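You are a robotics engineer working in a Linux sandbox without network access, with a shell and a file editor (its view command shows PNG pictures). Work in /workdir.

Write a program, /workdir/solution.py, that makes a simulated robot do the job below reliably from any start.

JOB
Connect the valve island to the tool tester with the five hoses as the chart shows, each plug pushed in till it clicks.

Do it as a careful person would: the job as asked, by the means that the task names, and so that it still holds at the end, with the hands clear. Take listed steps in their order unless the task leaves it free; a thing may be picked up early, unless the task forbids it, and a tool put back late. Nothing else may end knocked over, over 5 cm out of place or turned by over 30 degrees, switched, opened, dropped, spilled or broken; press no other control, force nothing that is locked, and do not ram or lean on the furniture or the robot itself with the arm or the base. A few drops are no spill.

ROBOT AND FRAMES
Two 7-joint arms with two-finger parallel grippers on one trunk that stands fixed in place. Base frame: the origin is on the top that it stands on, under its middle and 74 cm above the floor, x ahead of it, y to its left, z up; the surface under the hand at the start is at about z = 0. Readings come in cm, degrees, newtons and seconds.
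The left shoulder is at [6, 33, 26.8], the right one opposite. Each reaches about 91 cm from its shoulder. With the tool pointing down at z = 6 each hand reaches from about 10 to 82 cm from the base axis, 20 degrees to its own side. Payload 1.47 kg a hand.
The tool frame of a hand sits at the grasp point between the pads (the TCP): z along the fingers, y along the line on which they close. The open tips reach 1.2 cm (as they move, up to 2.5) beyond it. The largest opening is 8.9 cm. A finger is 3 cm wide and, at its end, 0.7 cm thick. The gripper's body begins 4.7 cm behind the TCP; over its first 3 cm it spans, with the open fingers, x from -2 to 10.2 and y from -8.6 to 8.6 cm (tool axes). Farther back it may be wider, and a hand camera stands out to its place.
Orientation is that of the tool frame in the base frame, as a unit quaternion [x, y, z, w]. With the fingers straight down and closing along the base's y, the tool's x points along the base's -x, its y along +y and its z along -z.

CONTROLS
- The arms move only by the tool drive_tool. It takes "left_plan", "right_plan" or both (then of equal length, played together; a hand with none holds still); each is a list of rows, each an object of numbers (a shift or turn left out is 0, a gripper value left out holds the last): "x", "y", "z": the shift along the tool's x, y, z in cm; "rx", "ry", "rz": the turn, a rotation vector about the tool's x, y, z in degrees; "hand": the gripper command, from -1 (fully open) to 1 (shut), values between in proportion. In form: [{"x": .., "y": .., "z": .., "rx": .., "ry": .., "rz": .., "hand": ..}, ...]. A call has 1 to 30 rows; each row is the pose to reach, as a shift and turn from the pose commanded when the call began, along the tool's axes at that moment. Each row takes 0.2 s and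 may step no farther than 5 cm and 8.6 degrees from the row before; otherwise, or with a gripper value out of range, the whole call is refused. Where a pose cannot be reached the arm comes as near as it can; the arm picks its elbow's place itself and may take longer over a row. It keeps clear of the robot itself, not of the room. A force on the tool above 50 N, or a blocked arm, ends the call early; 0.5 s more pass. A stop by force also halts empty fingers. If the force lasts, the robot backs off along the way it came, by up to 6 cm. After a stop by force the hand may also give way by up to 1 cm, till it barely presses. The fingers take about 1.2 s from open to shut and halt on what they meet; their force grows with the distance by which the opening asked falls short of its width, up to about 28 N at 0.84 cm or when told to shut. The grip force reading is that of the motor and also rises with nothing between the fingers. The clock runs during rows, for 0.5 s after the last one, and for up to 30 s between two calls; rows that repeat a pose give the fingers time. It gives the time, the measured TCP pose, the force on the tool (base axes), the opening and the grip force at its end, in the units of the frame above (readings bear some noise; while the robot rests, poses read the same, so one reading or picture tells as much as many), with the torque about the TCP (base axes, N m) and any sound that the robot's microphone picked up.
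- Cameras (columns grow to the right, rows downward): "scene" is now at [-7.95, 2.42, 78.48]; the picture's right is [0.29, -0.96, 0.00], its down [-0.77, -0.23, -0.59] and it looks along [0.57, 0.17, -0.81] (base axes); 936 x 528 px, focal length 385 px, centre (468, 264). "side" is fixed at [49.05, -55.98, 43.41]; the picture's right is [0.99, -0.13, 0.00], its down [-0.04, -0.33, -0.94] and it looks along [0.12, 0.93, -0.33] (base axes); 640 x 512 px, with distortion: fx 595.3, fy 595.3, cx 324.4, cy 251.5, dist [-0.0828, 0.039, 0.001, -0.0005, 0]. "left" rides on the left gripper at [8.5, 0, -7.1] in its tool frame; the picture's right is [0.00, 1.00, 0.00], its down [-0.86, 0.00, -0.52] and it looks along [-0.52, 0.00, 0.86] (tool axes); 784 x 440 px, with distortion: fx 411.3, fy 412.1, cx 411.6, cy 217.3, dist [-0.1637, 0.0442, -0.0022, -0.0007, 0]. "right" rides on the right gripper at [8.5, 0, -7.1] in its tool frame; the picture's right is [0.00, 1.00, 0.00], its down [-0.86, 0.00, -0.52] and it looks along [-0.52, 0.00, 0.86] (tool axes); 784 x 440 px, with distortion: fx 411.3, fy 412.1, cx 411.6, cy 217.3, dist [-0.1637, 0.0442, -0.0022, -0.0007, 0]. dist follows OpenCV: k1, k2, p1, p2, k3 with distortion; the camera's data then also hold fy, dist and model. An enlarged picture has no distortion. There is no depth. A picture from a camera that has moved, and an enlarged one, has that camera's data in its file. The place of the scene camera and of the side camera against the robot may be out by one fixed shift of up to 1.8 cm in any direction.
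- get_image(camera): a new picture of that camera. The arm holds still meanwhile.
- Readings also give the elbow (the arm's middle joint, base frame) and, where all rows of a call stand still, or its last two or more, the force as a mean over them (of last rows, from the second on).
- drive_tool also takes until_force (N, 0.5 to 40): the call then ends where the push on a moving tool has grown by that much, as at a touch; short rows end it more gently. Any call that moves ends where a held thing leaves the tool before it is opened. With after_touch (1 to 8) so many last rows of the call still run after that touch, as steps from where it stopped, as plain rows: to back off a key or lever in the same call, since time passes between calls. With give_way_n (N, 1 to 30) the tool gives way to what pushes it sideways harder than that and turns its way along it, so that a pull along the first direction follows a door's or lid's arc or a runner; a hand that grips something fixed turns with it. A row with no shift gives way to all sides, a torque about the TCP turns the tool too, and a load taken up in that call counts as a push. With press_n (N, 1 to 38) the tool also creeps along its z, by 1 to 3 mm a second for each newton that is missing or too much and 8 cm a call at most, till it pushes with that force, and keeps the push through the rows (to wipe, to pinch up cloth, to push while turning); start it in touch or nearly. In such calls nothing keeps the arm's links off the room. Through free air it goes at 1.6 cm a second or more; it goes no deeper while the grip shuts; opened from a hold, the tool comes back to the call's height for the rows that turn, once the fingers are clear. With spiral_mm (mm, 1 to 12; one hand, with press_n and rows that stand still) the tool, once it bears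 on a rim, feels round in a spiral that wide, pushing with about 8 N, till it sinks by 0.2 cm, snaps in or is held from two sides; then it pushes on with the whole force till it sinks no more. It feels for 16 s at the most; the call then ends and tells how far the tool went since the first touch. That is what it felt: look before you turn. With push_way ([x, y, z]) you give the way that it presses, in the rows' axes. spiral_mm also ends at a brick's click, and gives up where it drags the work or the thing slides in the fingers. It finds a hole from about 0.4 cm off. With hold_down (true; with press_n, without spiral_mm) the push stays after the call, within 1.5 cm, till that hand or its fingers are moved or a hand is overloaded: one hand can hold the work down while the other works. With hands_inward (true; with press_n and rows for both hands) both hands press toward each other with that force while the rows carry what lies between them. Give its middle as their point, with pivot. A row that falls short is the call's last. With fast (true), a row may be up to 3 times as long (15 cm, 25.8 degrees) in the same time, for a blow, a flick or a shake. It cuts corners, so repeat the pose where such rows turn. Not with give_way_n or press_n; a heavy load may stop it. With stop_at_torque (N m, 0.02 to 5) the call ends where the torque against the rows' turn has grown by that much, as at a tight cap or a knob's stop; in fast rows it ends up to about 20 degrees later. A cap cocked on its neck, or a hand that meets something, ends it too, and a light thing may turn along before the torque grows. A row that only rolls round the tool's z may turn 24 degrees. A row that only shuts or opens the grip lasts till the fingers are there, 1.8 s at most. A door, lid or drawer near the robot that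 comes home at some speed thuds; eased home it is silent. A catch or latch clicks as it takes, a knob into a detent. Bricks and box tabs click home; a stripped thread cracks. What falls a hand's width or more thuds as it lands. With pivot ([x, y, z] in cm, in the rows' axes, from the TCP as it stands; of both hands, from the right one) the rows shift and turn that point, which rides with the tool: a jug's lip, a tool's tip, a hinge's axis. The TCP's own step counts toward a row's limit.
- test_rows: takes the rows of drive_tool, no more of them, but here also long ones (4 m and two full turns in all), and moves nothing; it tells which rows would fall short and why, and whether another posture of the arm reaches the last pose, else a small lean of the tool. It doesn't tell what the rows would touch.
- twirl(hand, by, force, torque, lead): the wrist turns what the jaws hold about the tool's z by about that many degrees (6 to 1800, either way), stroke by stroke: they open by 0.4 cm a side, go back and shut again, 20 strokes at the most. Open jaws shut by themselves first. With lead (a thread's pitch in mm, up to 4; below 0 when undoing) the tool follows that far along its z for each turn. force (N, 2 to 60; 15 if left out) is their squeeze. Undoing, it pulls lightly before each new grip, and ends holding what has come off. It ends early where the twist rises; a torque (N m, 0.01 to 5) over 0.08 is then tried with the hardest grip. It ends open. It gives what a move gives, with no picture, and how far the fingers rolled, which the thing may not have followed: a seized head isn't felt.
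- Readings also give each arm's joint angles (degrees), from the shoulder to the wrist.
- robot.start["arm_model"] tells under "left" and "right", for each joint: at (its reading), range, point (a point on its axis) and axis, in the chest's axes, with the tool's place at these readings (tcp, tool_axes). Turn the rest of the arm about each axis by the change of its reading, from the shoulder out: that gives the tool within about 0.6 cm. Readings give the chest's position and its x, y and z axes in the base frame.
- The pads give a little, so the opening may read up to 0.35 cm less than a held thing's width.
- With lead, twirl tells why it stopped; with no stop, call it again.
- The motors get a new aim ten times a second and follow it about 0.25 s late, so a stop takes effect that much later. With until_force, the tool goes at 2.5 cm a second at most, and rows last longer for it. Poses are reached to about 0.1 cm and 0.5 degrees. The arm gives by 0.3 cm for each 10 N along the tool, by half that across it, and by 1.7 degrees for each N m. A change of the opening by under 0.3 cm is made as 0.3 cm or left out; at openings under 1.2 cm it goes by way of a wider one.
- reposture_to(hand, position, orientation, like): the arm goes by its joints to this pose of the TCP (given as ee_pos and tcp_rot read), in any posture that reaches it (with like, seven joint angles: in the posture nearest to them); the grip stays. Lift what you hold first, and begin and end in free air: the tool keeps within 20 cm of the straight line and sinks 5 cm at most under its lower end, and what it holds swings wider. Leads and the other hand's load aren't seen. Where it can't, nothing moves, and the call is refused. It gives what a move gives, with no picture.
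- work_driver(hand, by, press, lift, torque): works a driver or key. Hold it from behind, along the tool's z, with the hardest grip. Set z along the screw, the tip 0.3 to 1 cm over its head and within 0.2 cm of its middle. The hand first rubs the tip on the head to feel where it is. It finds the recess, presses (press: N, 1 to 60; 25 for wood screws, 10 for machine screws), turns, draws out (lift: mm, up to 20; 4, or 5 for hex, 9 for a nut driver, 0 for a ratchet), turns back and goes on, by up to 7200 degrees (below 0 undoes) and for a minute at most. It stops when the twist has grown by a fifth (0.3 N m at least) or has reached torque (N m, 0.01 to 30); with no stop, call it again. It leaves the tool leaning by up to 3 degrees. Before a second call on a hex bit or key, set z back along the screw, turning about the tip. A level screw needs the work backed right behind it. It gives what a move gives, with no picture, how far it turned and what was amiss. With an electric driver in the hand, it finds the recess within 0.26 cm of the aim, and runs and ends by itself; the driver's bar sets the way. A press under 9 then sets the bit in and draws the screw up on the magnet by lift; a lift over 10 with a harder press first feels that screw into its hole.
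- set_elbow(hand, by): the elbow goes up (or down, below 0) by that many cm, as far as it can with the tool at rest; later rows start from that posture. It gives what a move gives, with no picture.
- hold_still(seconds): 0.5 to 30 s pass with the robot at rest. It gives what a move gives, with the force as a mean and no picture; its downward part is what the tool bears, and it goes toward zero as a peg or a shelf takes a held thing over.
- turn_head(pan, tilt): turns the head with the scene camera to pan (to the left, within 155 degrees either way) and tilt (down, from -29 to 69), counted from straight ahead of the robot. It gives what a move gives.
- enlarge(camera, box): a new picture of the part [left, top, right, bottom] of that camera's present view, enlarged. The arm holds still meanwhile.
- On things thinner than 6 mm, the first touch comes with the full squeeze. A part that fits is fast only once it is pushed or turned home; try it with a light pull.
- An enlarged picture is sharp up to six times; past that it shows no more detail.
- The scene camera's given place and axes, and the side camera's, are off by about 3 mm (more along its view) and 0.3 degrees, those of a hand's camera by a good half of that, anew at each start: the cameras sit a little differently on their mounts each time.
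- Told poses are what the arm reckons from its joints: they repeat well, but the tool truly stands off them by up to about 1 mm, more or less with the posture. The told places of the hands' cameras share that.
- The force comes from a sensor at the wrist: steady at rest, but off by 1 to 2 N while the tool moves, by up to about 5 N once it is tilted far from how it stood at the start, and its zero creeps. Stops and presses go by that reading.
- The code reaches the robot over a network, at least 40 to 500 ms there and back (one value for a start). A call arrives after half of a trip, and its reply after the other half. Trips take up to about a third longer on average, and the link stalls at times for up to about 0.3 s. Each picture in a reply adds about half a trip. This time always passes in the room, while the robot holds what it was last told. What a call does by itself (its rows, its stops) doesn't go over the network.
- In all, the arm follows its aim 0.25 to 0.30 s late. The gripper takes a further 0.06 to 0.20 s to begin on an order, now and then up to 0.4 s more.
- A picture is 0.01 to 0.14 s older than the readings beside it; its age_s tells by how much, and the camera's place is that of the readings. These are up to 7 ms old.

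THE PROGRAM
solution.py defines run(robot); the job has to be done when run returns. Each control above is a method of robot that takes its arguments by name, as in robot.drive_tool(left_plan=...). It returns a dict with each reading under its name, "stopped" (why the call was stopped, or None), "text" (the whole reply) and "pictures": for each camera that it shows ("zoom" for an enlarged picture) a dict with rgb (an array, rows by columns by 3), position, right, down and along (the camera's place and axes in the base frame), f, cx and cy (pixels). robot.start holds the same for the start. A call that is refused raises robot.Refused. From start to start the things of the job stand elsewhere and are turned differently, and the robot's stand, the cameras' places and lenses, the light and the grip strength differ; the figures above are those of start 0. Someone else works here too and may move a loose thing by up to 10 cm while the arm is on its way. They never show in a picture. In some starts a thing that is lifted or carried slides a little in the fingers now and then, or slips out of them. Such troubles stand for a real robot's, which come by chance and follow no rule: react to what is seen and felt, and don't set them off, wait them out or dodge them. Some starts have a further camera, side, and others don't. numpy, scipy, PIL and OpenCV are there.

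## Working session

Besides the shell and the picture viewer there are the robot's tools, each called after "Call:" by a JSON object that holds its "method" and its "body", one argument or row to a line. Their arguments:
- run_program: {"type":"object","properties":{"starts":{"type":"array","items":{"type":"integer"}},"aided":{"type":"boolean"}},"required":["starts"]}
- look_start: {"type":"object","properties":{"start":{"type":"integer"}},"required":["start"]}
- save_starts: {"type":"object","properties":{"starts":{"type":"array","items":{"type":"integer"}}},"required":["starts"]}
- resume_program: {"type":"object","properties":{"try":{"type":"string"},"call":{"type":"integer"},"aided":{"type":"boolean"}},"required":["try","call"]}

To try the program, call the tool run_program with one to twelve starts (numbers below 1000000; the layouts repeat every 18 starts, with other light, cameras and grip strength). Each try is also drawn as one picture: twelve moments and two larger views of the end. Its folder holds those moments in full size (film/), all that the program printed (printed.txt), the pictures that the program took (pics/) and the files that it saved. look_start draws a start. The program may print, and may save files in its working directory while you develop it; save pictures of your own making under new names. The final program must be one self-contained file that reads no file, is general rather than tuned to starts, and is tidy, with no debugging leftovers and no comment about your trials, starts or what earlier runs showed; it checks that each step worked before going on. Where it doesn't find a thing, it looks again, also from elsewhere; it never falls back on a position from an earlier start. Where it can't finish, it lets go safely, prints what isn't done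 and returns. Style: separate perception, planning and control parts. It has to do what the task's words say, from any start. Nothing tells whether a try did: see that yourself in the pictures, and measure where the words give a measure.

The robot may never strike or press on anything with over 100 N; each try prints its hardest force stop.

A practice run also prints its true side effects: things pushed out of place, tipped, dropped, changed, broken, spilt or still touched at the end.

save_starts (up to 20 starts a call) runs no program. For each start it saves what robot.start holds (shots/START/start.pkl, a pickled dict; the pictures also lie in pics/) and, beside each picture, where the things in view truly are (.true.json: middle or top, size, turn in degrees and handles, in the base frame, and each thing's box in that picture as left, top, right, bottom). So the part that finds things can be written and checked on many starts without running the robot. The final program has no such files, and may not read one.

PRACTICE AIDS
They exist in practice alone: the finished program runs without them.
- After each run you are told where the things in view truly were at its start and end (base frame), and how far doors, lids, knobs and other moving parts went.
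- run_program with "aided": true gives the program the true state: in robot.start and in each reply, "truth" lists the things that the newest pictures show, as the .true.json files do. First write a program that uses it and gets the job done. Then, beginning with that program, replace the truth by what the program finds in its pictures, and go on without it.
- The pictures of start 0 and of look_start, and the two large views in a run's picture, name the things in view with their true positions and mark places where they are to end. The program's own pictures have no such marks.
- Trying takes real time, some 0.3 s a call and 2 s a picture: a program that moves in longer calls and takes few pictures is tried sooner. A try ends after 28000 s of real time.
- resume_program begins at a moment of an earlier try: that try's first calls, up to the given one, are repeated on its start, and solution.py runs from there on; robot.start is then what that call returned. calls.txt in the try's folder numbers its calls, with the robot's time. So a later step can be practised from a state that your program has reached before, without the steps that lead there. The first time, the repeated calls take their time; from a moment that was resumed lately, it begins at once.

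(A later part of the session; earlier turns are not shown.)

```bash
cd /workdir && sed -n 200,640p solution.py
```

```text
# ----------------------------------------------------------------------------------------------
# Perception: colours
# ----------------------------------------------------------------------------------------------

COLOURS = ("red", "yellow", "green", "blue", "black")
HUES = np.array([0.0, 52.0, 138.0, 220.0])
BRASS = COLOURS.index("yellow")
BLACK = COLOURS.index("black")
PLAIN = -1
OVEREXPOSED = 250
GLARE = 1.15                # how much brighter than it shows a wholly overexposed ground is taken to be


def disc(diameter):
    size = int(round(diameter)) // 2 * 2 + 1
    return cv2.getStructuringElement(cv2.MORPH_ELLIPSE, (size, size))


def opened(mask, diameter):
    return cv2.morphologyEx(mask.astype(np.uint8), cv2.MORPH_OPEN, disc(diameter)) > 0


def closed(mask, diameter):
    return cv2.morphologyEx(mask.astype(np.uint8), cv2.MORPH_CLOSE, disc(diameter)) > 0


def white_of(colours):
    """The colour of the pale ground among some colours; if it is overexposed, its dimmer parts tell the tint."""
    colours = colours.reshape(-1, 3) + 1.0
    darkest = colours.min(axis=1)
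    level = np.percentile(darkest, 92)
    white = np.median(colours[darkest >= 0.8 * level], axis=0)
    dimmer = colours[(darkest >= 0.68 * level) & (colours.max(axis=1) < OVEREXPOSED)]
    if white.max() < OVEREXPOSED or len(dimmer) < 200:
        return white
    tint = np.median(dimmer, axis=0)
    return tint * (white / tint).max()


def balanced(colours, white, seen, reach):
    """Colours relative to the ground's white, and how bright the ground is within reach of each pixel.

    An overexposed channel is left out of that level, and is then taken to be nearly as bright as the ground.
    """
    clipped, relative = colours > OVEREXPOSED, colours / white
    glare = GLARE * relative.max(axis=-1, keepdims=True)
    darkest = cv2.GaussianBlur(np.where(clipped, glare, relative), (0, 0), 0.7).min(axis=-1) * seen
    level = cv2.blur(cv2.morphologyEx(darkest.astype(np.float32), cv2.MORPH_CLOSE, disc(reach)), (5, 5))
    relative = np.where(clipped, np.maximum(relative, 0.9 * level[..., None]), relative)
    return cv2.GaussianBlur(relative, (0, 0), 0.7), np.maximum(level, 0.3)


def classify(relative, level=1.0):
    """Each pixel's index in COLOURS, or PLAIN, from its colour relative to the ground's white."""
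    hue, saturation, value = cv2.split(cv2.cvtColor(relative.astype(np.float32), cv2.COLOR_RGB2HSV))
    vivid = (saturation > 0.42) & (saturation * value > 0.17 * level)
    nearest = np.abs(wrapped(hue[..., None] - HUES)).argmin(axis=-1)
    # A shadow on the table is warmer in tint than the table, and black plastic is cooler.
    tint = np.log((relative[..., 2] + 0.02) / (relative[..., 0] + 0.02))
    limit = 0.53 + 2.3 * np.clip(np.minimum(tint, 0.24 - tint), -0.09, 0.08)
    return np.where(vivid, nearest, np.where(value < limit * level, BLACK, PLAIN))


# ----------------------------------------------------------------------------------------------
# Perception: the camera's mount
# ----------------------------------------------------------------------------------------------

# The outline of a wide open finger as the hand camera sees it: each edge's ends and its outward way.
FINGER_OUTLINE = (((1.47, 4.65, 1.15), (1.47, 5.03, 1.15), (0, 0, 1)),
                  ((1.17, 4.5, 1.15), (-1.07, 4.5, 1.15), (0, 0, 1)),
                  ((-1.47, 4.5, 0.75), (-1.47, 4.5, -0.85), (-1, 0, 0)),
                  ((1.47, 5.28, 0.85), (1.47, 5.28, -0.05), (0, 1, 0)))


def mount_error(cameras, hand):
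    """How far the hand camera sits off its told place, in tool axes, from where the open fingers show.

    The fingers are what stays dark in all the pictures; hand is the pose for the last of them.
    """
    camera = copy(cameras[-1])
    camera.rgb = np.max([other.rgb for other in cameras], axis=0)
    points = np.vstack([np.linspace(start, end, 8) for start, end, _ in FINGER_OUTLINE])
    outward = np.repeat([way for _, _, way in FINGER_OUTLINE], 8, axis=0)
    points, outward = (np.vstack([part, part * (1, -1, 1)]) for part in (points, outward))
    error = np.zeros(3)
    for reach, depth in ((0.72, 0.14), (0.12, 0.06)):
        steps = np.linspace(-reach, reach, 15)
        errors = error + np.stack(np.meshgrid(steps, steps, steps), axis=-1).reshape(-1, 1, 3)
        outside, inside = (camera.sample(hand.apply(points + side * outward - errors))[0] for side in (depth, -depth))
        contrast = (outside - inside).mean(axis=(1, 2))
        error = errors[contrast.argmax(), 0]
    return error if contrast.max() > 40 else np.zeros(3)


# ----------------------------------------------------------------------------------------------
# Perception: the ports and their labels
# ----------------------------------------------------------------------------------------------

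@dataclass(eq=False)
class Port:
    place: np.ndarray           # the middle of its hole, on the box's face
    label: tuple = None


def ring_match(camera, x, ys, zs):
    """How much each point of an upright plane looks like the middle of a port (rows are z)."""
    step = ys[1] - ys[0]
    colours, seen = camera.sample(grid([x, 0, 0], UP, zs, [0, 1, 0], ys))
    brightness = np.log(colours.min(axis=-1) + 12.0)
    sight = camera.position - (x, ys.mean(), zs.mean())
    parallax = -RING_HEIGHT * sight[1:] / sight[0]
    half = int(1.45 / step)
    dz, dy = np.mgrid[-half:half + 1, -half:half + 1] * step
    radius = np.hypot(dy - parallax[0], dz - parallax[1])
    pattern = ((radius > RING_RADII[0]) & (radius < RING_RADII[1])) - 1.0 * (np.hypot(dy, dz) < HOLE_RADIUS)
    pattern = ndimage.gaussian_filter(pattern, 0.06 / step).astype(np.float32)
    padded = cv2.copyMakeBorder(brightness, half, half, half, half, cv2.BORDER_REPLICATE)
    return np.where(seen, cv2.matchTemplate(padded, pattern, cv2.TM_CCOEFF_NORMED), 0.0)


def ring_volume(cameras, xs, ys, zs):
    """The views' mean ring match over a block of space, indexed by x, z and y."""
    return np.array([np.mean([ring_match(camera, x, ys, zs) for camera in cameras], axis=0) for x in xs])


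def find_port_row(cameras, xs, ys, zs, known):
    """The best row of evenly spaced rings beside the known rows, or None."""
    volume = ndimage.maximum_filter(ring_volume(cameras, xs, ys, zs), (1, 2, 2))
    for row in known:
        volume[..., (ys > row[0, 1] - 2.5) & (ys < row[-1, 1] + 2.5)] = 0.0
    best_score, best_row = 0.34, None
    for pitch in np.arange(2.8, 4.6, 0.04):
        shifts = np.round(np.arange(HOSE_COUNT) * pitch / (ys[1] - ys[0])).astype(int)
        rings = np.array([volume[..., shift:shift + len(ys) - shifts[-1]] for shift in shifts])
        score = (rings.min(axis=0) + rings.mean(axis=0)) / 2
        i, k, j = np.unravel_index(score.argmax(), score.shape)
        if score[i, k, j] > best_score and rings[:, i, k, j].min() > 0.27:
            best_score, best_row = score[i, k, j], np.array([[xs[i], ys[j + shift], zs[k]] for shift in shifts])
    return best_row


def refine_port_row(cameras, row):
    """The row's ports as two close views show them, or None."""
    places = []
    for x, y, z in row:
        xs = x + np.arange(-1.2, 1.21, 0.1)
        ys, zs = y + np.arange(-2.4, 2.41, 0.05), z + np.arange(-2.7, 2.71, 0.05)
        volume = ring_volume(cameras, xs, ys, zs)
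        if volume.max() < 0.35:
            return None
        i, k, j = ndimage.center_of_mass(np.maximum(volume - 0.9 * volume.max(), 0))
        places.append([xs[0] + 0.1 * i, ys[0] + 0.05 * j, zs[0] + 0.05 * k])
    places, order = np.array(places), np.arange(len(row))
    slope, start = np.polyfit(order, places, 1)
    line = start + np.outer(order, slope)
    line[:, 2] = places[:, 2].mean()
    return line if np.abs(line - places).max() < 0.4 else None


def lettering(patch):
    """The pale lettering on a dark patch: its picture at a fixed size, and its width by height."""
    grey = cv2.normalize(cv2.GaussianBlur(patch.min(axis=-1), (0, 0), 0.8), None, 0, 255, cv2.NORM_MINMAX)
    _, ink = cv2.threshold(grey.astype(np.uint8), 0, 1, cv2.THRESH_OTSU)
    _, marks, stats, _ = cv2.connectedComponentsWithStats(ink)
    heights = stats[1:, cv2.CC_STAT_HEIGHT]
    if len(heights) == 0:
        return np.zeros((20, 60)), 1.0
    letters = np.isin(marks, 1 + np.flatnonzero(heights > 0.6 * heights.max()))
    left, top, width, height = cv2.boundingRect(letters.astype(np.uint8))
    picture = cv2.resize(grey[top:top + height, left:left + width], (60, 20), interpolation=cv2.INTER_AREA)
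    picture = ndimage.gaussian_filter(picture, 1.0)
    picture -= picture.mean()
    return picture / (np.linalg.norm(picture) + 1e-6), width / height


def port_label(camera, place, pitch):
    """The lettering above a port."""
    points = grid(place, UP, np.arange(3.35, 1.15, -0.03), [0, 1, 0], np.arange(-pitch / 2, pitch / 2, 0.03))
    return lettering(camera.sample(points)[0])


def label_likeness(one, other):
    return float((one[0] * other[0]).sum() - 0.3 * abs(np.log(one[1] / other[1])))


def plug_gap(camera, port, colour, white):
    """How far a plug of that colour stands off its seat in a port, or None if there is none."""
    step = 0.05
    xs = np.arange(0.0, 5.2, step)
    points = grid(port.place + 0.4 * UP, [1, 0, 0], xs, [0, 1, 0], np.arange(-0.55, 0.56, step))
    colours = cv2.GaussianBlur(camera.sample(points)[0], (0, 0), 1.0)
    share = (classify(colours / white, 0.9) == colour).mean(axis=1)
    ends = np.flatnonzero((xs > BODY_LENGTH - 0.6) & (xs < BODY_LENGTH + 1.6))
    scores = [share[end - 30:end].mean() - share[end:end + 14].mean() for end in ends]
    return xs[ends[np.argmax(scores)]] - BODY_LENGTH if max(scores) > 0.35 else None


# ----------------------------------------------------------------------------------------------
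# Perception: the chart
# ----------------------------------------------------------------------------------------------

def box_corners(mask):
    """The corners of a roughly upright box: top left, top right, bottom right, bottom left."""
    picks = [np.argmin(columns + rows), np.argmax(columns - rows),
             np.argmax(columns + rows), np.argmin(columns - rows)]
    return np.float32([[columns[pick], rows[pick]] for pick in picks])


def is_box(mask):
    corners = box_corners(mask)
    width, height = np.linalg.norm(corners[[1, 3]] - corners[0], axis=1)
    return 0.9 * height < width < 4 * height and 0.82 < cv2.contourArea(corners) / mask.sum() < 1.1


def chart_label(colours, mask):
    """The lettering in one of the chart's boxes."""
    corners = box_corners(mask)
    height = 80
    width = int(height * np.linalg.norm(corners[1] - corners[0]) / np.linalg.norm(corners[3] - corners[0]))
    upright = np.float32([[0, 0], [width, 0], [width, height], [0, height]])
    patch = cv2.warpPerspective(colours, cv2.getPerspectiveTransform(corners, upright), (width, height))
    return lettering(patch[4:-4, 4:-4])


def read_chart(camera, middle):
    """The chart's lines near a place, by colour: each joins two lettered boxes."""
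    scale = 12.0
    points = grid(middle, [-0.45, 0, 0.89], np.arange(24, -24, -1 / scale), [0, 1, 0], np.arange(-36, 36, 1 / scale))
    colours, seen = camera.sample(points)
    relative, paper = balanced(colours, white_of(colours[seen]), True, 5.5 * scale)
    darkest = relative.min(axis=-1)
    ink = (darkest < 0.76 * paper) & (darkest < 0.45 * paper + 0.55 * cv2.erode(darkest, disc(0.8 * scale)))
    gaps, _ = ndimage.label(~ink)
    ink |= (np.bincount(gaps.ravel()) < 9 * scale ** 2)[gaps]
    thick = cv2.morphologyEx(ink.astype(np.uint8), cv2.MORPH_OPEN, np.ones((21, 21), np.uint8)) > 0
    boxes, _ = ndimage.label(thick)
    classes, lines = classify(relative, paper), {}
    for colour in range(len(COLOURS)):
        bars, _ = ndimage.label(opened((classes == colour) & ink & ~thick, 0.4 * scale))
        for number, (_, columns) in enumerate(ndimage.find_objects(bars), 1):
            if columns.stop - columns.start < 8 * scale:
                continue
            near = cv2.dilate((bars == number).astype(np.uint8), np.ones((1, 17), np.uint8)) > 0
            ends = [boxes == box for box in np.unique(boxes[near & thick])]
            if len(ends) == 2 and all(seen[end].all() and is_box(end) for end in ends):
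                lines[colour] = [chart_label(colours, end) for end in ends]
    return lines


def is_legible(labels, ports):
    return all(max(label_likeness(label, port.label) for port in ports) > 0.5 for label in labels)


def match_chart(lines, ports):
    """For each colour its two ports, the one with the greater y first; None if a label is unclear."""
    ends = [(colour, label) for colour, labels in lines.items() for label in labels]
    likeness = np.array([[label_likeness(label, port.label) for port in ports] for _, label in ends])
    rows, columns = linear_sum_assignment(-likeness)
    if likeness[rows, columns].min() < 0.4:
        return None
    wiring = {}
    for row, column in zip(rows, columns):
        wiring.setdefault(ends[row][0], []).append(ports[column])
    return {colour: sorted(pair, key=lambda port: -port.place[1]) for colour, pair in wiring.items()}


# ----------------------------------------------------------------------------------------------
# Perception: the table, the hoses and their plugs
# ----------------------------------------------------------------------------------------------

class Bench:
    """What stands fixed: the two boxes with their ports, the table and the idle arm's post."""

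    def __init__(self, rows, post):
        self.rows, self.post = rows, post
        self.ports = [port for row in rows for port in row]
        self.face = max(port.place[0] for port in self.ports)
        self.first, self.last = self.ports[0].place[1], self.ports[-1].place[1]
        self.blocks = []
        for row in rows:
            (x, left, z), right = row[0].place, row[-1].place[1]
            self.blocks.append(np.array([[x - 10, left - 2.4, -5], [x + 0.1, right + 2.4, z + 4.0]]))
            self.blocks.append(np.array([[x - 10, left - 1.6, -5], [x - 0.5, right + 1.6, z + 7.3]]))
        self.front = self.end = np.inf      # the table's edges in x and in y

    def row_of(self, port):
        return next(row for row in self.rows if port in row)

    def inside_table(self, points):
        """How far points lie within the table's edges."""
        return ((self.front, self.end) - np.asarray(points)[..., :2]).min(axis=-1)

    def shows(self, points, eye):
        """Which points are on the table, and not behind a box as seen from an eye."""
        shown = (self.inside_table(points) > -0.5) & (points[..., 0] > self.face - 6)
        for block in self.blocks:
            entry, leave = (block[:, None, None] - eye) / (points - eye + 1e-9)
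            entry, leave = np.minimum(entry, leave).max(axis=-1), np.maximum(entry, leave).min(axis=-1)
            shown &= entry > np.minimum(leave, 1.0)
        return shown

    def clearance(self, points):
        """The least distance from some points to the boxes."""
        return min(np.linalg.norm(np.maximum(np.maximum(low - points, points - high), 0), axis=-1).min()
                   for low, high in self.blocks)


@dataclass(eq=False)
class Plug:
    colour: int
    middle: np.ndarray          # of its body
    direction: np.ndarray       # toward its tip
    hose: np.ndarray = field(default=None, repr=False)      # points along its hose
    covered: float = 0.0        # how much of that hose lies under other hoses

    @property
    def tip(self):
        return self.middle + self.direction * (BODY_LENGTH / 2 + NIPPLE_LENGTH)

    @property
    def is_far_end(self):
        """Whether it points along the bench, away from the robot."""
        return self.direction[1] > -0.2


def patch_points(along, across):
    """Points of a rectangle in a plug's or a finger's own axes."""
    return np.array([(a, b) for a in np.linspace(*along) for b in across])


def placed(points, middle, direction):
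    """Such points on the table, for one or for many places and directions."""
    middle, direction = np.asarray(middle)[..., None, :], np.asarray(direction)[..., None, :]
    return middle + points[:, :1] * direction + points[:, 1:] * (direction[..., ::-1] * (-1, 1))


class TableMap:
    """The table as seen from straight above, with each spot's colour."""

    TRACE_STEP = 0.4
    BODY = patch_points((-1.3, 1.3, 9), (-0.58, -0.3, 0.3, 0.58))
    NIPPLE = patch_points((1.95, 2.5, 3), (-0.15, 0.15))
    TAIL = patch_points((-4.4, -2.9, 4), (-0.12, 0.12))
    FERRULE = patch_points((-2.05, -1.85, 2), (-0.1, 0.1))
    AROUND = np.vstack([patch_points((-1.1, 1.1, 4), (-0.92, 0.92)),
                        patch_points((1.7, 2.0, 2), (-0.58, 0.58)),
                        patch_points((-2.0, -1.7, 2), (-0.62, 0.62))])

    def __init__(self, camera, bench, corner, size, scale):
        self.corner, self.scale, self.eye = np.asarray(corner, float), scale, camera.position
        xs, ys = (np.arange(int(length * scale)) / scale for length in size)
        points = grid([*self.corner, BODY_WIDTH / 2], [1, 0, 0], xs, [0, 1, 0], ys)
        colours, seen = camera.sample(points)
        self.seen = seen & bench.shows(points, camera.position)
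        self.on_table = bench.inside_table(points) > 0.3
        white = white_of(colours[self.seen] if self.seen.any() else colours)
        classes = np.where(self.seen, classify(*balanced(colours, white, self.seen, 3.5 * scale)), PLAIN)
        # Thin dark lines are shadows, and thin pale lines in black are highlights.
        black = closed(opened(classes == BLACK, 0.3 * scale), 0.7 * scale)
        self.classes = np.where(np.isin(classes, (BLACK, PLAIN)), np.where(black, BLACK, PLAIN), classes)
        self.bulky = opened(self.classes != PLAIN, 1.05 * scale)
        self.layers = [ndimage.gaussian_filter((self.classes == colour).astype(np.float32), 0.09 * scale)
                       for colour in range(len(COLOURS))]
        self.things = sum(self.layers)

    def read(self, layer, points, order=1):
        indices = np.moveaxis((np.asarray(points) - self.corner) * self.scale, -1, 0)
        return ndimage.map_coordinates(layer, indices, order=order, output=float)

    def sees(self, points):
        return self.read(self.seen, points, order=0) > 0

    def others(self, colour, points):
        """How far each point is taken up by something of another colour."""
        return self.read(self.things, points) - self.read(self.layers[colour], points)

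    def plug_score(self, colour, middles, directions):
        def share(layer, points):
            return self.read(layer, placed(points, middles, directions)).mean(axis=-1)

        own = self.layers[colour]
        body = 0.7 * share(own, self.BODY) + 0.3 * share(self.things, self.BODY)
        return (body - 0.7 * share(own, self.AROUND) + 0.25 * share(self.layers[BRASS], self.NIPPLE)
                + 0.15 * share(own, self.TAIL) - 0.15 * share(own, self.FERRULE))

    def fit_plug(self, colour, middle):
        """The best fit of a plug near a place: its score and the plug."""
        heading, score = 0.0, 0.0
        for reach, turn, turns in ((0.6, 180.0, 31), (0.24, 12.0, 9), (0.08, 4.0, 9)):
            steps = np.linspace(-reach, reach, 7)
            dx, dy, dh = (part.ravel() for part in np.meshgrid(steps, steps, np.linspace(-turn, turn, turns)))
            middles = middle + np.column_stack([dx, dy])
            scores = self.plug_score(colour, middles, direction_of(heading + dh).T)
            best = scores.argmax()
            middle, heading, score = middles[best], heading + dh[best], scores[best]
        return score, Plug(colour, middle, direction_of(heading))

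    def seated_plug(self, colour, port):
        """The plug in a port, at the place on the map where it shows."""
        middle = port.place + (BODY_LENGTH / 2, 0, 0)
        sight = (middle - self.eye) / (middle - self.eye)[2]
        return Plug(colour, (middle + sight * (BODY_WIDTH / 2 - middle[2]))[:2], np.array([-1.0, 0.0]))

    def plugs(self, colour, seated=()):
        """The loose plugs of one colour that lie in view, each with its hose traced."""
        bulk = ndimage.gaussian_filter(self.layers[colour], 0.5 * self.scale)
        peaks = (bulk == ndimage.maximum_filter(bulk, int(1.5 * self.scale))) & (bulk > 0.52) & self.on_table
        peaks = sorted(np.argwhere(peaks), key=lambda peak: -bulk[tuple(peak)])[:8]
        fits = [self.fit_plug(colour, self.corner + peak / self.scale) for peak in peaks]
        found = []
        for score, plug in sorted(fits, key=lambda fit: -fit[0]):
            taken = [point for other in found for point in (other.middle, *other.hose[:-15])]
            apart = (all(np.linalg.norm(plug.middle - point) > 1.3 for point in taken)
                     and all(np.linalg.norm(plug.middle - other.middle) > 3.5 for other in seated))
            if score > 0.75 and apart and len(found) + len(seated) < 2:
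                self.trace(plug)
                found.append(plug)
        return found

    def trace(self, plug):
        """Follow a plug's hose as far as it is in view, also under other hoses."""
        own = self.layers[plug.colour]
        point, heading = plug.middle - 2.4 * plug.direction, heading_of(-plug.direction)
        turns, ahead = np.arange(-16.0, 16.1, 2.0), np.array([0.4, 0.9, 1.4, 2.0])
        path, last_seen = [point], 0
        while len(path) * self.TRACE_STEP < HOSE_LENGTH - 5 and (len(path) - last_seen) * self.TRACE_STEP < 8:
            directions = direction_of(heading + turns).T
            points = placed(np.array([(a, b) for a in ahead for b in (-0.2, 0, 0.2)]), point, directions)
            scores = (self.read(own, points) + 0.2 * self.read(self.things, points)).mean(axis=-1)
            best = np.argmax(scores - 0.004 * np.abs(turns))
            point, heading = point + self.TRACE_STEP * directions[best], heading + turns[best]
            path.append(point)
            if self.read(own, [point])[0] > 0.5:
                last_seen = len(path)
        plug.hose = np.array(path[:max(last_seen, 1)])
        plug.covered = self.TRACE_STEP * float((self.others(plug.colour, plug.hose) > 0.5).sum())

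    def hose_at(self, colour, spot):
        """The middle and the direction of a hose near a spot, or None."""
```

```bash
cd /workdir && sed -n 640,1130p solution.py
```

```text
        """The middle and the direction of a hose near a spot, or None."""
        points = self.corner + np.argwhere(self.classes == colour) / self.scale
        for _ in range(2):
            near = points[np.linalg.norm(points - spot, axis=1) < 1.9]
            if not 1.0 < len(near) / self.scale ** 2 < 3.4:
                return None
            spot = near.mean(axis=0)
        direction = np.linalg.eigh(np.cov(near.T))[1][:, 1]
        slant = (spot - self.eye[:2]) / self.eye[2]
        return spot + slant * (BODY_WIDTH - HOSE_WIDTH) / 2, direction


def table_edge(camera, origin, outward, along):
    """How far outward from an origin the table ends: where the colour of a strip changes for good."""
    distances = np.arange(0.0, 40.0, 0.2)
    colours, seen = camera.sample(grid(origin, outward, distances, along, np.arange(0.0, 20.0, 0.5)))
    count = np.argmin(np.r_[seen.all(axis=1), False])
    if count < 20:
        return np.inf
    profile = ndimage.median_filter(np.log(np.median(colours[:count], axis=1) + 10), (3, 1), mode="nearest")
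    profile = ndimage.grey_closing(np.pad(profile, ((0, 25), (0, 0)), "edge"), (25, 1))
    change = np.linalg.norm(profile[6:] - profile[:-6], axis=1)
    sharp = np.flatnonzero(change > max(0.15, 0.4 * change.max()))
    return distances[sharp[0] + 5] if len(sharp) else np.inf


def table_edges(camera, bench):
    """The x of the table's front edge and the y of its end beyond the boxes."""
    x, y = bench.face + 4, bench.last - 6
    return (x + table_edge(camera, [x, bench.first - 15, 0], [1, 0, 0], [0, 1, 0]),
            y + table_edge(camera, [x, y, 0], [0, 1, 0], [1, 0, 0]))


def slid_tip(tip, slide):
    """The likeliest place of a held plug's tip that the camera has seen slide along the tool's x."""
    sight = tip - CAMERA_PLACE
    return tip + slide * np.array([0.4, 0.0, -0.6 * sight[2] / sight[0]])


def held_tip(camera, hand, depth):
    """Where along the tool's x the held plug's nipple ends, if its axis lies at that depth."""
    along = np.arange(-5.5, -1.0, 0.02)
    points = hand.apply(grid([0, 0, depth], [1, 0, 0], along, [0, 1, 0], np.arange(-0.6, 0.61, 0.04)))
    colours = cv2.GaussianBlur(camera.sample(points)[0], (0, 0), 1.2)
    red, green, blue = np.moveaxis(colours + 4.0, -1, 0)
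    brass = (blue < 0.58 * green) & (green < 1.05 * red) & (green > 0.5 * red)
    filled = np.maximum.accumulate(brass, axis=1) & np.maximum.accumulate(brass[:, ::-1], axis=1)[:, ::-1]
    stretches, _ = ndimage.label(ndimage.median_filter(filled.sum(axis=1) * 0.04, 7) > 0.35)
    starts = [rows.start for rows, in ndimage.find_objects(stretches) if rows.stop - rows.start > 10]
    return along[starts[-1]] if starts and starts[-1] > 0 else None


# ----------------------------------------------------------------------------------------------
# Planning: the arm's posture
# ----------------------------------------------------------------------------------------------

ELBOW_OUT = np.array([80.0, 40.0, -80.0, 110.0, 30.0, 80.0, 0.0])
LEAST_ELBOW_BEND = 45.0
POLE_FOOT = np.array([-3.0, 0.0, 0.0])


def plan_posture(model, pose, head):
    """Joint angles for a pose in the base frame, or None.

    The elbow swings away from the chart, as far as the pole of the robot's head leaves room; for that it must be bent.
    """
    pole, joints = np.linspace(POLE_FOOT, head, 30), ELBOW_OUT
    for swivel in range(64, -25, -8):
        joints = model.solve(pose, swivel, joints)
        if joints is None or joints[3] < LEAST_ELBOW_BEND:
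            return None
        shoulder, elbow, wrist = model.chain(joints)[0][[1, 3, 5]]
        links = np.vstack([np.linspace(shoulder, elbow, 10), np.linspace(elbow, wrist, 10)])
        if joints[0] < 0:
            # The same posture, with the shoulder tipped back instead of turned round.
            joints = wrapped(joints * (1, -1, 1, 1, 1, 1, 1) + (180, 0, 180, 0, 0, 0, 0))
        within = np.all((joints > model.limits[:, 0] + 8) & (joints < model.limits[:, 1] - 10)) and joints[2] < 20
        if within and np.linalg.norm(links[:, None] - pole, axis=-1).min() > 16.0:
            return joints
    return None


# ----------------------------------------------------------------------------------------------
# Planning: grasps
# ----------------------------------------------------------------------------------------------

PLUG_LEAN = 8.0             # keeps the hand's body off the box while a plug goes in
PLUG_OPENINGS = (2.5, 2.05)
HOSE_OPENING = 1.7
NIPPLE_OPENING = 1.3
GRIP_BEHIND_TIP = 3.5
FINGERTIPS = np.array([0.0, 0.0, FINGER_END])


@dataclass
class Grasp:
    plug: Plug
    spot: np.ndarray            # where the fingers shut
    direction: np.ndarray       # of the hose there, toward the plug's tip
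    reach: float                # how far the spot is behind the plug's tip
    opening: float
    heading: float
    lean: float = 0.0
    roll: float = 0.0
    lead_in: float = 0.0        # how far ahead of the spot the fingers come down, to slide in from there
    shift: tuple = (0.0, 0.0)   # where it takes the thing, if that is only to be laid down again
    turn: float = 0.0
    hoisted: bool = False       # whether the whole hose is lifted off the table

    @property
    def on_plug(self):
        return self.reach < 5.0

    @property
    def width(self):
        return NIPPLE_WIDTH if self.reach < 0 else BODY_WIDTH if self.on_plug else HOSE_WIDTH

    @property
    def pose(self):
        """The tool's pose astride the thing, with the fingers' lowest edge on the table."""
        axes = tool_axes(self.heading, self.lean, self.roll)
        height = np.abs(axes[2, :2]) @ (FINGER_HALF_WIDTH, self.opening / 2 + FINGER_THICKNESS)
        pose = Pose.placing(FINGERTIPS, [*self.spot, self.width / 2], axes)
        return pose.backed((self.width / 2 - height) / axes[2, 2])

    @property
    def entry(self):
        return replace(self, spot=self.spot + self.lead_in * self.direction)

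    @property
    def goal(self):
        return replace(self, spot=self.spot + self.shift, heading=self.heading + self.turn, roll=0.0)


def hand_points(opening):
    """Points on the hand's outline, in its tool frame."""
    gap = opening / 2
    sections = [(2.5, 1.6, gap + 0.7), (1.2, 1.6, gap + 1.5), (-0.7, 1.6, gap + 1.6), (-2.5, 1.6, gap + 2.0),
                (-3.5, 1.2, gap + 3.4), (-4.6, 1.2, gap + 5.3), (-5.6, 1.2, gap + 5.2), (-5.0, 2.8, 5.2),
                (-8.0, 3.1, 5.3), (-12.0, 3.5, 5.2), (-8.3, 5.8, 1.9)]
    points = [(a * x, b * y, z) for z, x, y in sections for a in (-1, 0, 1) for b in (-1, 0, 1)]
    return np.array(points + [(x, y, -6.5) for x in (7.0, 9.0, 10.6) for y in (-2.2, 2.2)])


def crowding(table, grasp, margin):
    """The share of the fingers' room that is taken up; the fingers thicken upward, so plugs need more."""
    def strips(inner, outer, length):
        across = np.linspace(inner, outer, 8)
        return placed(patch_points((-length, length, 18), np.r_[-across, across]), grasp.spot, grasp.direction)

    gap, back = grasp.opening / 2, grasp.opening / 2 + FINGER_THICKNESS
    length = FINGER_HALF_WIDTH + 0.2 + (0.0 if grasp.on_plug else margin)
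    taken = [table.read(table.things, strips(max(gap - 0.1, grasp.width / 2 + 0.35), back + 0.35, length)),
             table.read(table.bulky, strips(back, back + 0.7 + 0.04 * abs(grasp.roll), length))]
    if not grasp.on_plug:
        # The nipple of a plug nearby may lie hidden under the hose.
        taken.append(table.others(grasp.plug.colour, strips(0.0, gap, length + NIPPLE_LENGTH)))
    return max((part > 0.5).mean() for part in taken)


def grasp_fits(bench, table, grasp, caution=1.0):
    """Whether the fingers have room there, and the hand stays over the table and off the boxes."""
    outline = hand_points(grasp.opening)
    return (all(bench.inside_table(stop.spot) > 0.3 and bench.clearance(stop.pose.apply(outline)) > 0.2 + 0.2 * caution
                for stop in (grasp.entry, grasp.goal))
            and crowding(table, grasp.entry, 0.5 * caution) < 0.03 - 0.015 * caution)


def plug_grasps(plug):
    """Grasps from which a plug can be pushed into a port."""
    return [Grasp(plug, plug.tip - GRIP_BEHIND_TIP * plug.direction, plug.direction, GRIP_BEHIND_TIP, opening,
                  heading_of(-plug.direction), PLUG_LEAN) for opening in PLUG_OPENINGS]


def inserting_axes(port):
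    """The tool's axes at a port. Far along the bench the wrist rolls back, to keep the upper arm off the chart."""
    return tool_axes(0.0, PLUG_LEAN, np.interp(port.place[1], (72.0, 80.0), (0.0, 17.0)))


def nipple_grasps(plug):
    """Grasps on a plug's nipple; sliding in from beyond its tip, the fingers push a close neighbour back."""
    reach = NIPPLE_LENGTH - FINGER_HALF_WIDTH - 0.1
    return [Grasp(plug, plug.tip - reach * plug.direction, plug.direction, reach, NIPPLE_OPENING,
                  heading_of(-plug.direction), lead_in=lead_in) for lead_in in (2.0, 3.2)]


def hose_grasps(plug, best_reach, farthest):
    """Grasps along a plug's hose, the more handy ones first."""
    grasps = []
    for index in range(4, len(plug.hose) - 4, 2):
        reach = np.linalg.norm(plug.tip - plug.hose[0]) + index * TableMap.TRACE_STEP
        direction = plug.hose[index - 4] - plug.hose[index + 4]
        direction /= np.linalg.norm(direction)
        spot = plug.hose[index - 2:index + 3].mean(axis=0)
        grasps += [Grasp(plug, spot, direction, reach, HOSE_OPENING, heading)
                   for heading in (heading_of(direction), heading_of(-direction))
                   if reach <= farthest and abs(heading) < 135]
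    return sorted(grasps, key=lambda grasp: abs(grasp.reach - best_reach) + abs(grasp.heading - 90) / 40)


def grasps_near(table, grasp):
    """Grasps that are nearly the same as one that was planned from an older look."""
    def moved(spot, direction, **changes):
        turn = wrapped(heading_of(direction) - heading_of(grasp.direction))
        return replace(grasp, spot=spot, direction=direction, heading=grasp.heading + turn, **changes)

    colour, found = grasp.plug.colour, []
    if grasp.on_plug:
        found = [moved(plug.tip - grasp.reach * plug.direction, plug.direction, plug=plug, opening=opening)
                 for plug in table.plugs(colour) for opening in (grasp.opening, min(PLUG_OPENINGS))]
    for offset in () if grasp.on_plug else (0.0, 1.2, -1.2, 2.4, -2.4):
        hose = table.hose_at(colour, grasp.spot - offset * grasp.direction)
        if hose is not None and grasp.reach + offset > 6.5:
            found.append(moved(hose[0], hose[1] * np.sign(hose[1] @ grasp.direction), reach=grasp.reach + offset))
    return [new for new in found
            if np.linalg.norm(new.spot - grasp.spot) < 3.0 and abs(new.heading - grasp.heading) < 25]


def wall_grasps(bench, plugs):
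    """Grasps on a hose that lies along the boxes, with the wrist rolled away from them."""
    ranked = []
    for plug in plugs:
        on_plug = [Grasp(plug, plug.middle, plug.direction, NIPPLE_LENGTH + BODY_LENGTH / 2, 2.3, heading)
                   for heading in (heading_of(plug.direction), heading_of(-plug.direction))]
        for grasp in on_plug + hose_grasps(plug, 0.0, 26.0):
            shift = (bench.face + 13 - grasp.spot[0], -3.0)
            for roll in (0, 8, 16, 22, 28) if grasp.on_plug else (0, 6, 11):
                # Far along the bench the stretched arm comes near the chart.
                cost = roll / grasp.width + 0.1 * grasp.spot[1] + (50 if grasp.spot[1] > bench.last - 4 else 0)
                ranked.append((cost, replace(grasp, roll=roll * np.sign(grasp.heading), shift=shift)))
    return [grasp for _, grasp in sorted(ranked, key=lambda entry: entry[0]) if grasp.spot[0] < bench.face + 9]


# ----------------------------------------------------------------------------------------------
# Planning: where the hoses wait
# ----------------------------------------------------------------------------------------------

WHOLE_LENGTH = HOSE_LENGTH + BODY_LENGTH + NIPPLE_LENGTH
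DRAG_HEIGHT = 5.0
LONGEST_STUB = 15.0         # so much of a hose may stick out of the fingers without hanging down


def nearest_y(x):
    """How near the hand may come along the bench before the robot's own body cramps the arm."""
    return np.interp(x, (11.0, 14.0, 17.4, 20.0), (24.0, 19.0, 6.0, 3.0))


def is_innermost(bench, lane):
    """Whether a lane runs along the foot of the boxes; its hose waits there till the others are done."""
    return lane < bench.face + 5


def lane_end(bench, lane):
    """The x at which the hand ends a pull: the lanes draw together, away from the robot's pole."""
    return lane + (0.5 if is_innermost(bench, lane) else 0.21 * (lane_range(bench)[1] - lane))


def outline(plugs):
    """Points along all that is in view of some plugs and their hoses."""
    return np.vstack([np.empty((0, 2))] + [np.vstack([plug.tip, plug.middle, plug.hose]) for plug in plugs])


def lane_range(bench):
    """The least and the greatest x for a hose that waits beside the boxes."""
    return bench.face + 3.5, min(bench.front - 7.5, bench.face + 24)


def lies_on_top(table, plugs):
    """Whether a hose lies on or against others, but under none; dragged, its far plug would catch on them."""
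    beside = outline(plugs)[:, None] + [(offset, 0.0) for offset in (-1.0, -0.6, 0.6, 1.0)]
    return (bool(plugs) and (table.others(plugs[0].colour, beside) > 0.5).sum() > 5
            and all(plug.covered < 0.3 for plug in plugs))


def plan_lanes(bench, plugs):
    """The x of a lane for each colour, in the order in which the hoses lie beside the boxes."""
    def place(colour):
        points = outline(plugs[colour])
        if not len(points):
            return np.mean(lane_range(bench))
        return points[points[:, 1] < max(bench.first + 2, points[:, 1].min() + 5), 0].mean()

    lanes = np.linspace(*lane_range(bench), len(plugs)) if len(plugs) > 1 else [bench.face + 9]
    return dict(zip(sorted(plugs, key=place), lanes))


def far_end(plugs):
    """Of a loose hose's plugs, the one that lies farther from the robot and points away from it, or None."""
    return max((plug for plug in plugs if plug.is_far_end), key=lambda plug: plug.middle[1], default=None)


def is_in_the_way(bench, plugs):
    """Whether a loose hose lies where the finished loops are to lie, or may do so unseen."""
    unseen = HOSE_LENGTH - 3 if far_end(plugs) is None else 0.0
    return any(plug.middle[1] + unseen > bench.first - 0.6 for plug in plugs)


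def is_tucked_away(bench, plugs):
    """Whether a hose lies at the foot of the boxes, where the loops arch over it, with its near end well out."""
    x, y = outline(plugs).T
    return len(y) > 0 and y.min() < bench.first - 18 and np.all(x[y > bench.first - 12] < bench.face + 8.5)


def is_among_loops(bench, ports, grasp):
    """Whether a grasp would reach in under the hoses that bow away from these ports, and lift them."""
    x, y = grasp.entry.spot + 2.0 * grasp.direction
    lifts_freely = not any(grasp.shift) and grasp.plug.covered < 0.3
    return not lifts_freely and any(y > port.place[1] + max(x - bench.face - 7, 0.0) ** 2 / 8 for port in ports)


def staging_cost(colour, lane, waiting, bench):
    """How much drawing this hose into its lane would stir the other waiting hoses."""
    others = outline(plug for other, plugs in waiting.items() if other != colour for plug in plugs)
    in_lane = (np.abs(others[:, 0] - lane) < 2.0) & (others[:, 1] < bench.first + 2)
    return 4 * max(plug.covered for plug in waiting[colour]) + min(0.1 * in_lane.sum(), 2.0)


def trailing_length(grasp):
    return grasp.reach if grasp.plug.is_far_end else WHOLE_LENGTH - grasp.reach


def pull_end(bench, grasp, lane):
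    """Where the fingers end a pull that leaves the hose's far tip just beside the boxes, as far as they can."""
    x, far_tip = lane_end(bench, lane), bench.first - 1.0
    if x > bench.post[0] - 8:
        far_tip = max(far_tip, bench.post[1] + 7.5 + WHOLE_LENGTH)
    return np.array([x, max(min(far_tip - trailing_length(grasp), grasp.spot[1]), nearest_y(x))])


def gains_ground(bench, grasp, lane):
    return grasp.spot[1] - pull_end(bench, grasp, lane)[1] > 2.0


def staging_grasps(bench, table, plugs, lane):
    """Grasps near a hose's near end, from which it is drawn along, or else lifted off other hoses."""
    near = min(plugs, key=lambda plug: plug.middle[1])
    reach = WHOLE_LENGTH + nearest_y(lane_end(bench, lane)) + 2.0 - bench.first
    reach = 12.0 if reach > 24 else max(reach, 11.0)
    if near.is_far_end:
        drawing, lifting = hose_grasps(near, np.clip(near.middle[1] - 18, 26.0, WHOLE_LENGTH - reach), 42.0)[:30], []
    else:
        drawing, lifting = hose_grasps(near, reach, 28.0), hose_grasps(near, reach, LONGEST_STUB)
    drawing = [grasp for grasp in drawing if gains_ground(bench, grasp, lane)]
    lifting = [replace(grasp, hoisted=True) for grasp in lifting
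               if gains_ground(bench, grasp, lane) or abs(grasp.spot[0] - lane_end(bench, lane)) > 2.5]
    return lifting + drawing if lies_on_top(table, plugs) else drawing + lifting


def staging_path(bench, grasp, lane):
    """The fingers' way that brings a hose into its lane."""
    trail, (end_x, end_y) = trailing_length(grasp), pull_end(bench, grasp, lane)

    def on_lane(y, height=DRAG_HEIGHT):
        return np.interp(y, (end_y, end_y + trail), (end_x, lane)), y, height

    if grasp.hoisted:
        # The hose hangs free, and is then laid down from its far tip on.
        landing = max(end_y, nearest_y(end_x - 3.7))
        arc = (trail - 2.0) * direction_of(np.array([80.0, 55.0, 30.0])).T
        places = [(*grasp.spot, arc[0, 1]), *(on_lane(landing + trail - back, height) for back, height in arc),
                  on_lane(landing)]
    else:
        x, y, height = on_lane(max(grasp.spot[1] - max(5.0, 0.6 * abs(lane - grasp.spot[0])), end_y))
        places = [(max(x, bench.face + 7.5) if y > bench.first - 6 else x, y, height),
                  on_lane(np.clip(bench.first - 12, end_y, y))]
    axes = tool_axes(90.0 * np.sign(grasp.heading) + heading_of((trail, end_x - lane)))
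    return [Pose.placing(FINGERTIPS, place, axes) for place in places + [on_lane(end_y)]]


def urgency(bench, plug):
    """A far end that is in the way goes first, then those on top; the outer ones leave room for their tails."""
    return plug.is_far_end, is_in_the_way(bench, [plug]), plug.covered < 0.3, plug.middle[0]


def carry_path(bench, start, goal):
    """The way from a lifted plug to above a port; a trailing hose is kept off the table's edge."""
    above = Pose(np.array([goal.position[0] + 3, goal.position[1], start.position[2]]), goal.axes)
    heading, path = heading_of(start.axes[:, 0]), []
    if abs(heading + 90) < 45:
        first, last = start.position[1] + 12, above.position[1] - 7
        for y in np.linspace(first, last, max(int((last - first) / 20) + 2, 0)):
            x = np.clip(start.position[0] - 4, bench.face + 8.5, bench.front - 16)
            path.append(Pose(np.array([x, y, start.position[2]]), tool_axes(-85.0, PLUG_LEAN)))
    return path + [above]


# ----------------------------------------------------------------------------------------------
# Planning: making room at a plug
# ----------------------------------------------------------------------------------------------

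TAIL_BENDS = (92.0, 99.0, 86.0, 106.0, 113.0, 120.0)


def has_room(bench, table, plug):
    """Whether a plug, if it lay there, would be well on the table and have plenty of room for the fingers."""
    grasp = replace(plug_grasps(plug)[0], opening=5.0)
    room = placed(patch_points((-4, 4, 17), np.linspace(-3.2, 3.2, 15)), plug.middle, plug.direction)
    return (bench.inside_table(plug.middle) > 4.5 and table.sees(room).all()
            and table.others(plug.colour, room).max() < 0.5
            and bench.clearance(grasp.pose.apply(hand_points(grasp.opening))) > 0.5)


def clear_spot_shift(bench, table, plug, least, farthest_back=0.0):
    """The handiest shift, of that length at least, that brings a plug to where it has room, or None."""
    shifts = np.array([(dx, dy) for dx in np.arange(-14, 14.1) for dy in np.arange(-farthest_back, 14.1)])
    for shift in sorted(shifts, key=lambda shift: np.hypot(1.5 * shift[0], shift[1]) - min(shift[1], 0)):
        if np.linalg.norm(shift) > least and has_room(bench, table, replace(plug, middle=plug.middle + shift)):
            return shift
    return None


def can_bulge(bench, plug):
    """Whether a plug's hose may be pushed back along itself: it bulges then, which it mustn't near the edge."""
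    return bench.inside_table(plug.hose).min() > 9


def freeing_grasps(bench, table, plug, least):
    """Grasps at or near a loose hose's plug that bring it to a clear spot."""
    for grasps, farthest_back in ((nipple_grasps(plug), 0.0),
                                  (hose_grasps(plug, 8.0, 22.0), 8.0 * can_bulge(bench, plug))):
        shift = clear_spot_shift(bench, table, plug, least, farthest_back)
        for grasp in () if shift is None else grasps:
            if shift[0] <= 0 or bench.inside_table(grasp.spot + shift) > 5.0:
                yield replace(grasp, shift=shift)


def parting_grasps(bench, plug):
    """Grasps anywhere on a loose hose that draw it back from the loops, and outward off its neighbour."""
    back = np.clip(plug.tip[1] - (bench.first - 13), 0.0, 6.0) * can_bulge(bench, plug)
    for grasp in hose_grasps(plug, 16.0, 38.0):
        x = min(grasp.spot[0] + 5.0, lane_range(bench)[1] - 2.0)
        shift = np.array([x, max(grasp.spot[1] - back, nearest_y(x))]) - grasp.spot
        if shift[1] <= 0 and np.linalg.norm(shift) > 3.0:
            yield replace(grasp, shift=shift)


def tail_course(port, bend, reach):
    """Place and direction of a hose, so far from its free tip, that curves from a port toward the robot."""
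    lengths = np.arange(0.0, WHOLE_LENGTH - NIPPLE_LENGTH - reach, 0.1)
    part = np.clip((lengths - 3.2) / (HOSE_LENGTH - 3.8), 0, 1)
    directions = direction_of(-bend * part * (2 - part)).T
    return port.place[:2] + 0.097 * directions.sum(axis=0), directions[-1]


def tail_grasps(bench, table, seated, free_ends, port):
    """Grasps that lay a hose which is plugged in at one end along the table, with its free plug in the clear."""
    spots = [(bend, Plug(seated.colour, *tail_course(port, bend, NIPPLE_LENGTH + BODY_LENGTH / 2)))
             for bend in TAIL_BENDS]
    bends = [bend for bend, spot in spots if has_room(bench, table, spot)
             and all(np.linalg.norm(spot.middle - plug.middle) > 1.5 for plug in free_ends)]
    if free_ends:
        grasps = [(grasp, grasp.reach, grasp.direction)
                  for grasp in hose_grasps(free_ends[0], 9.0, 30.0) + nipple_grasps(free_ends[0])]
    else:
        bends = bends or TAIL_BENDS
        grasps = [(grasp, WHOLE_LENGTH - grasp.reach, -grasp.direction) for grasp in hose_grasps(seated, 42.0, 42.0)
                  if grasp.reach > 18 and bench.inside_table(grasp.spot) > 2.0 and abs(grasp.heading) < 100]
    for grasp, reach, outward in grasps if bends else ():
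        place, direction = tail_course(port, bends[0], reach)
        turn = wrapped(heading_of(direction) - heading_of(outward))
        if abs(grasp.heading + turn) < 135:
            yield replace(grasp, shift=place - grasp.spot, turn=turn)


def clearing_grasps(bench, plug, loose):
    """Grasps that move the loose hoses which crowd a plug toward the boxes."""
    for other in loose:
        distances = np.linalg.norm(outline([other]) - plug.middle, axis=1)
        if other.colour != plug.colour and distances.min() < 4.5:
            for grasp in hose_grasps(other, max(distances.argmin() * TableMap.TRACE_STEP + 4, 8.0), 30.0):
                goal = max(min(grasp.spot[0], plug.middle[0]) - 6.0, bench.face + 4.0)
                if grasp.spot[0] - goal > 2.0:
                    yield replace(grasp, shift=(goal - grasp.spot[0], 0.0))
# ----------------------------------------------------------------------------------------------
# Control: the arm
# ----------------------------------------------------------------------------------------------

CRAMPED_Y = 25.0            # nearer than this, the robot's own body may be in the arm's way


class Setback(Exception):
    """A step didn't work out; the job goes on from a new look."""


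class Arm:
    """One arm with its hand and its camera, commanded in the bench frame."""

    def __init__(self, robot, side, frame):
        self.robot, self.side, self.frame = robot, side, frame
        self.reply = robot.start
        self.model = ArmModel(robot.start["arm_model"][side], np.array(robot.start["chest position"]))
```

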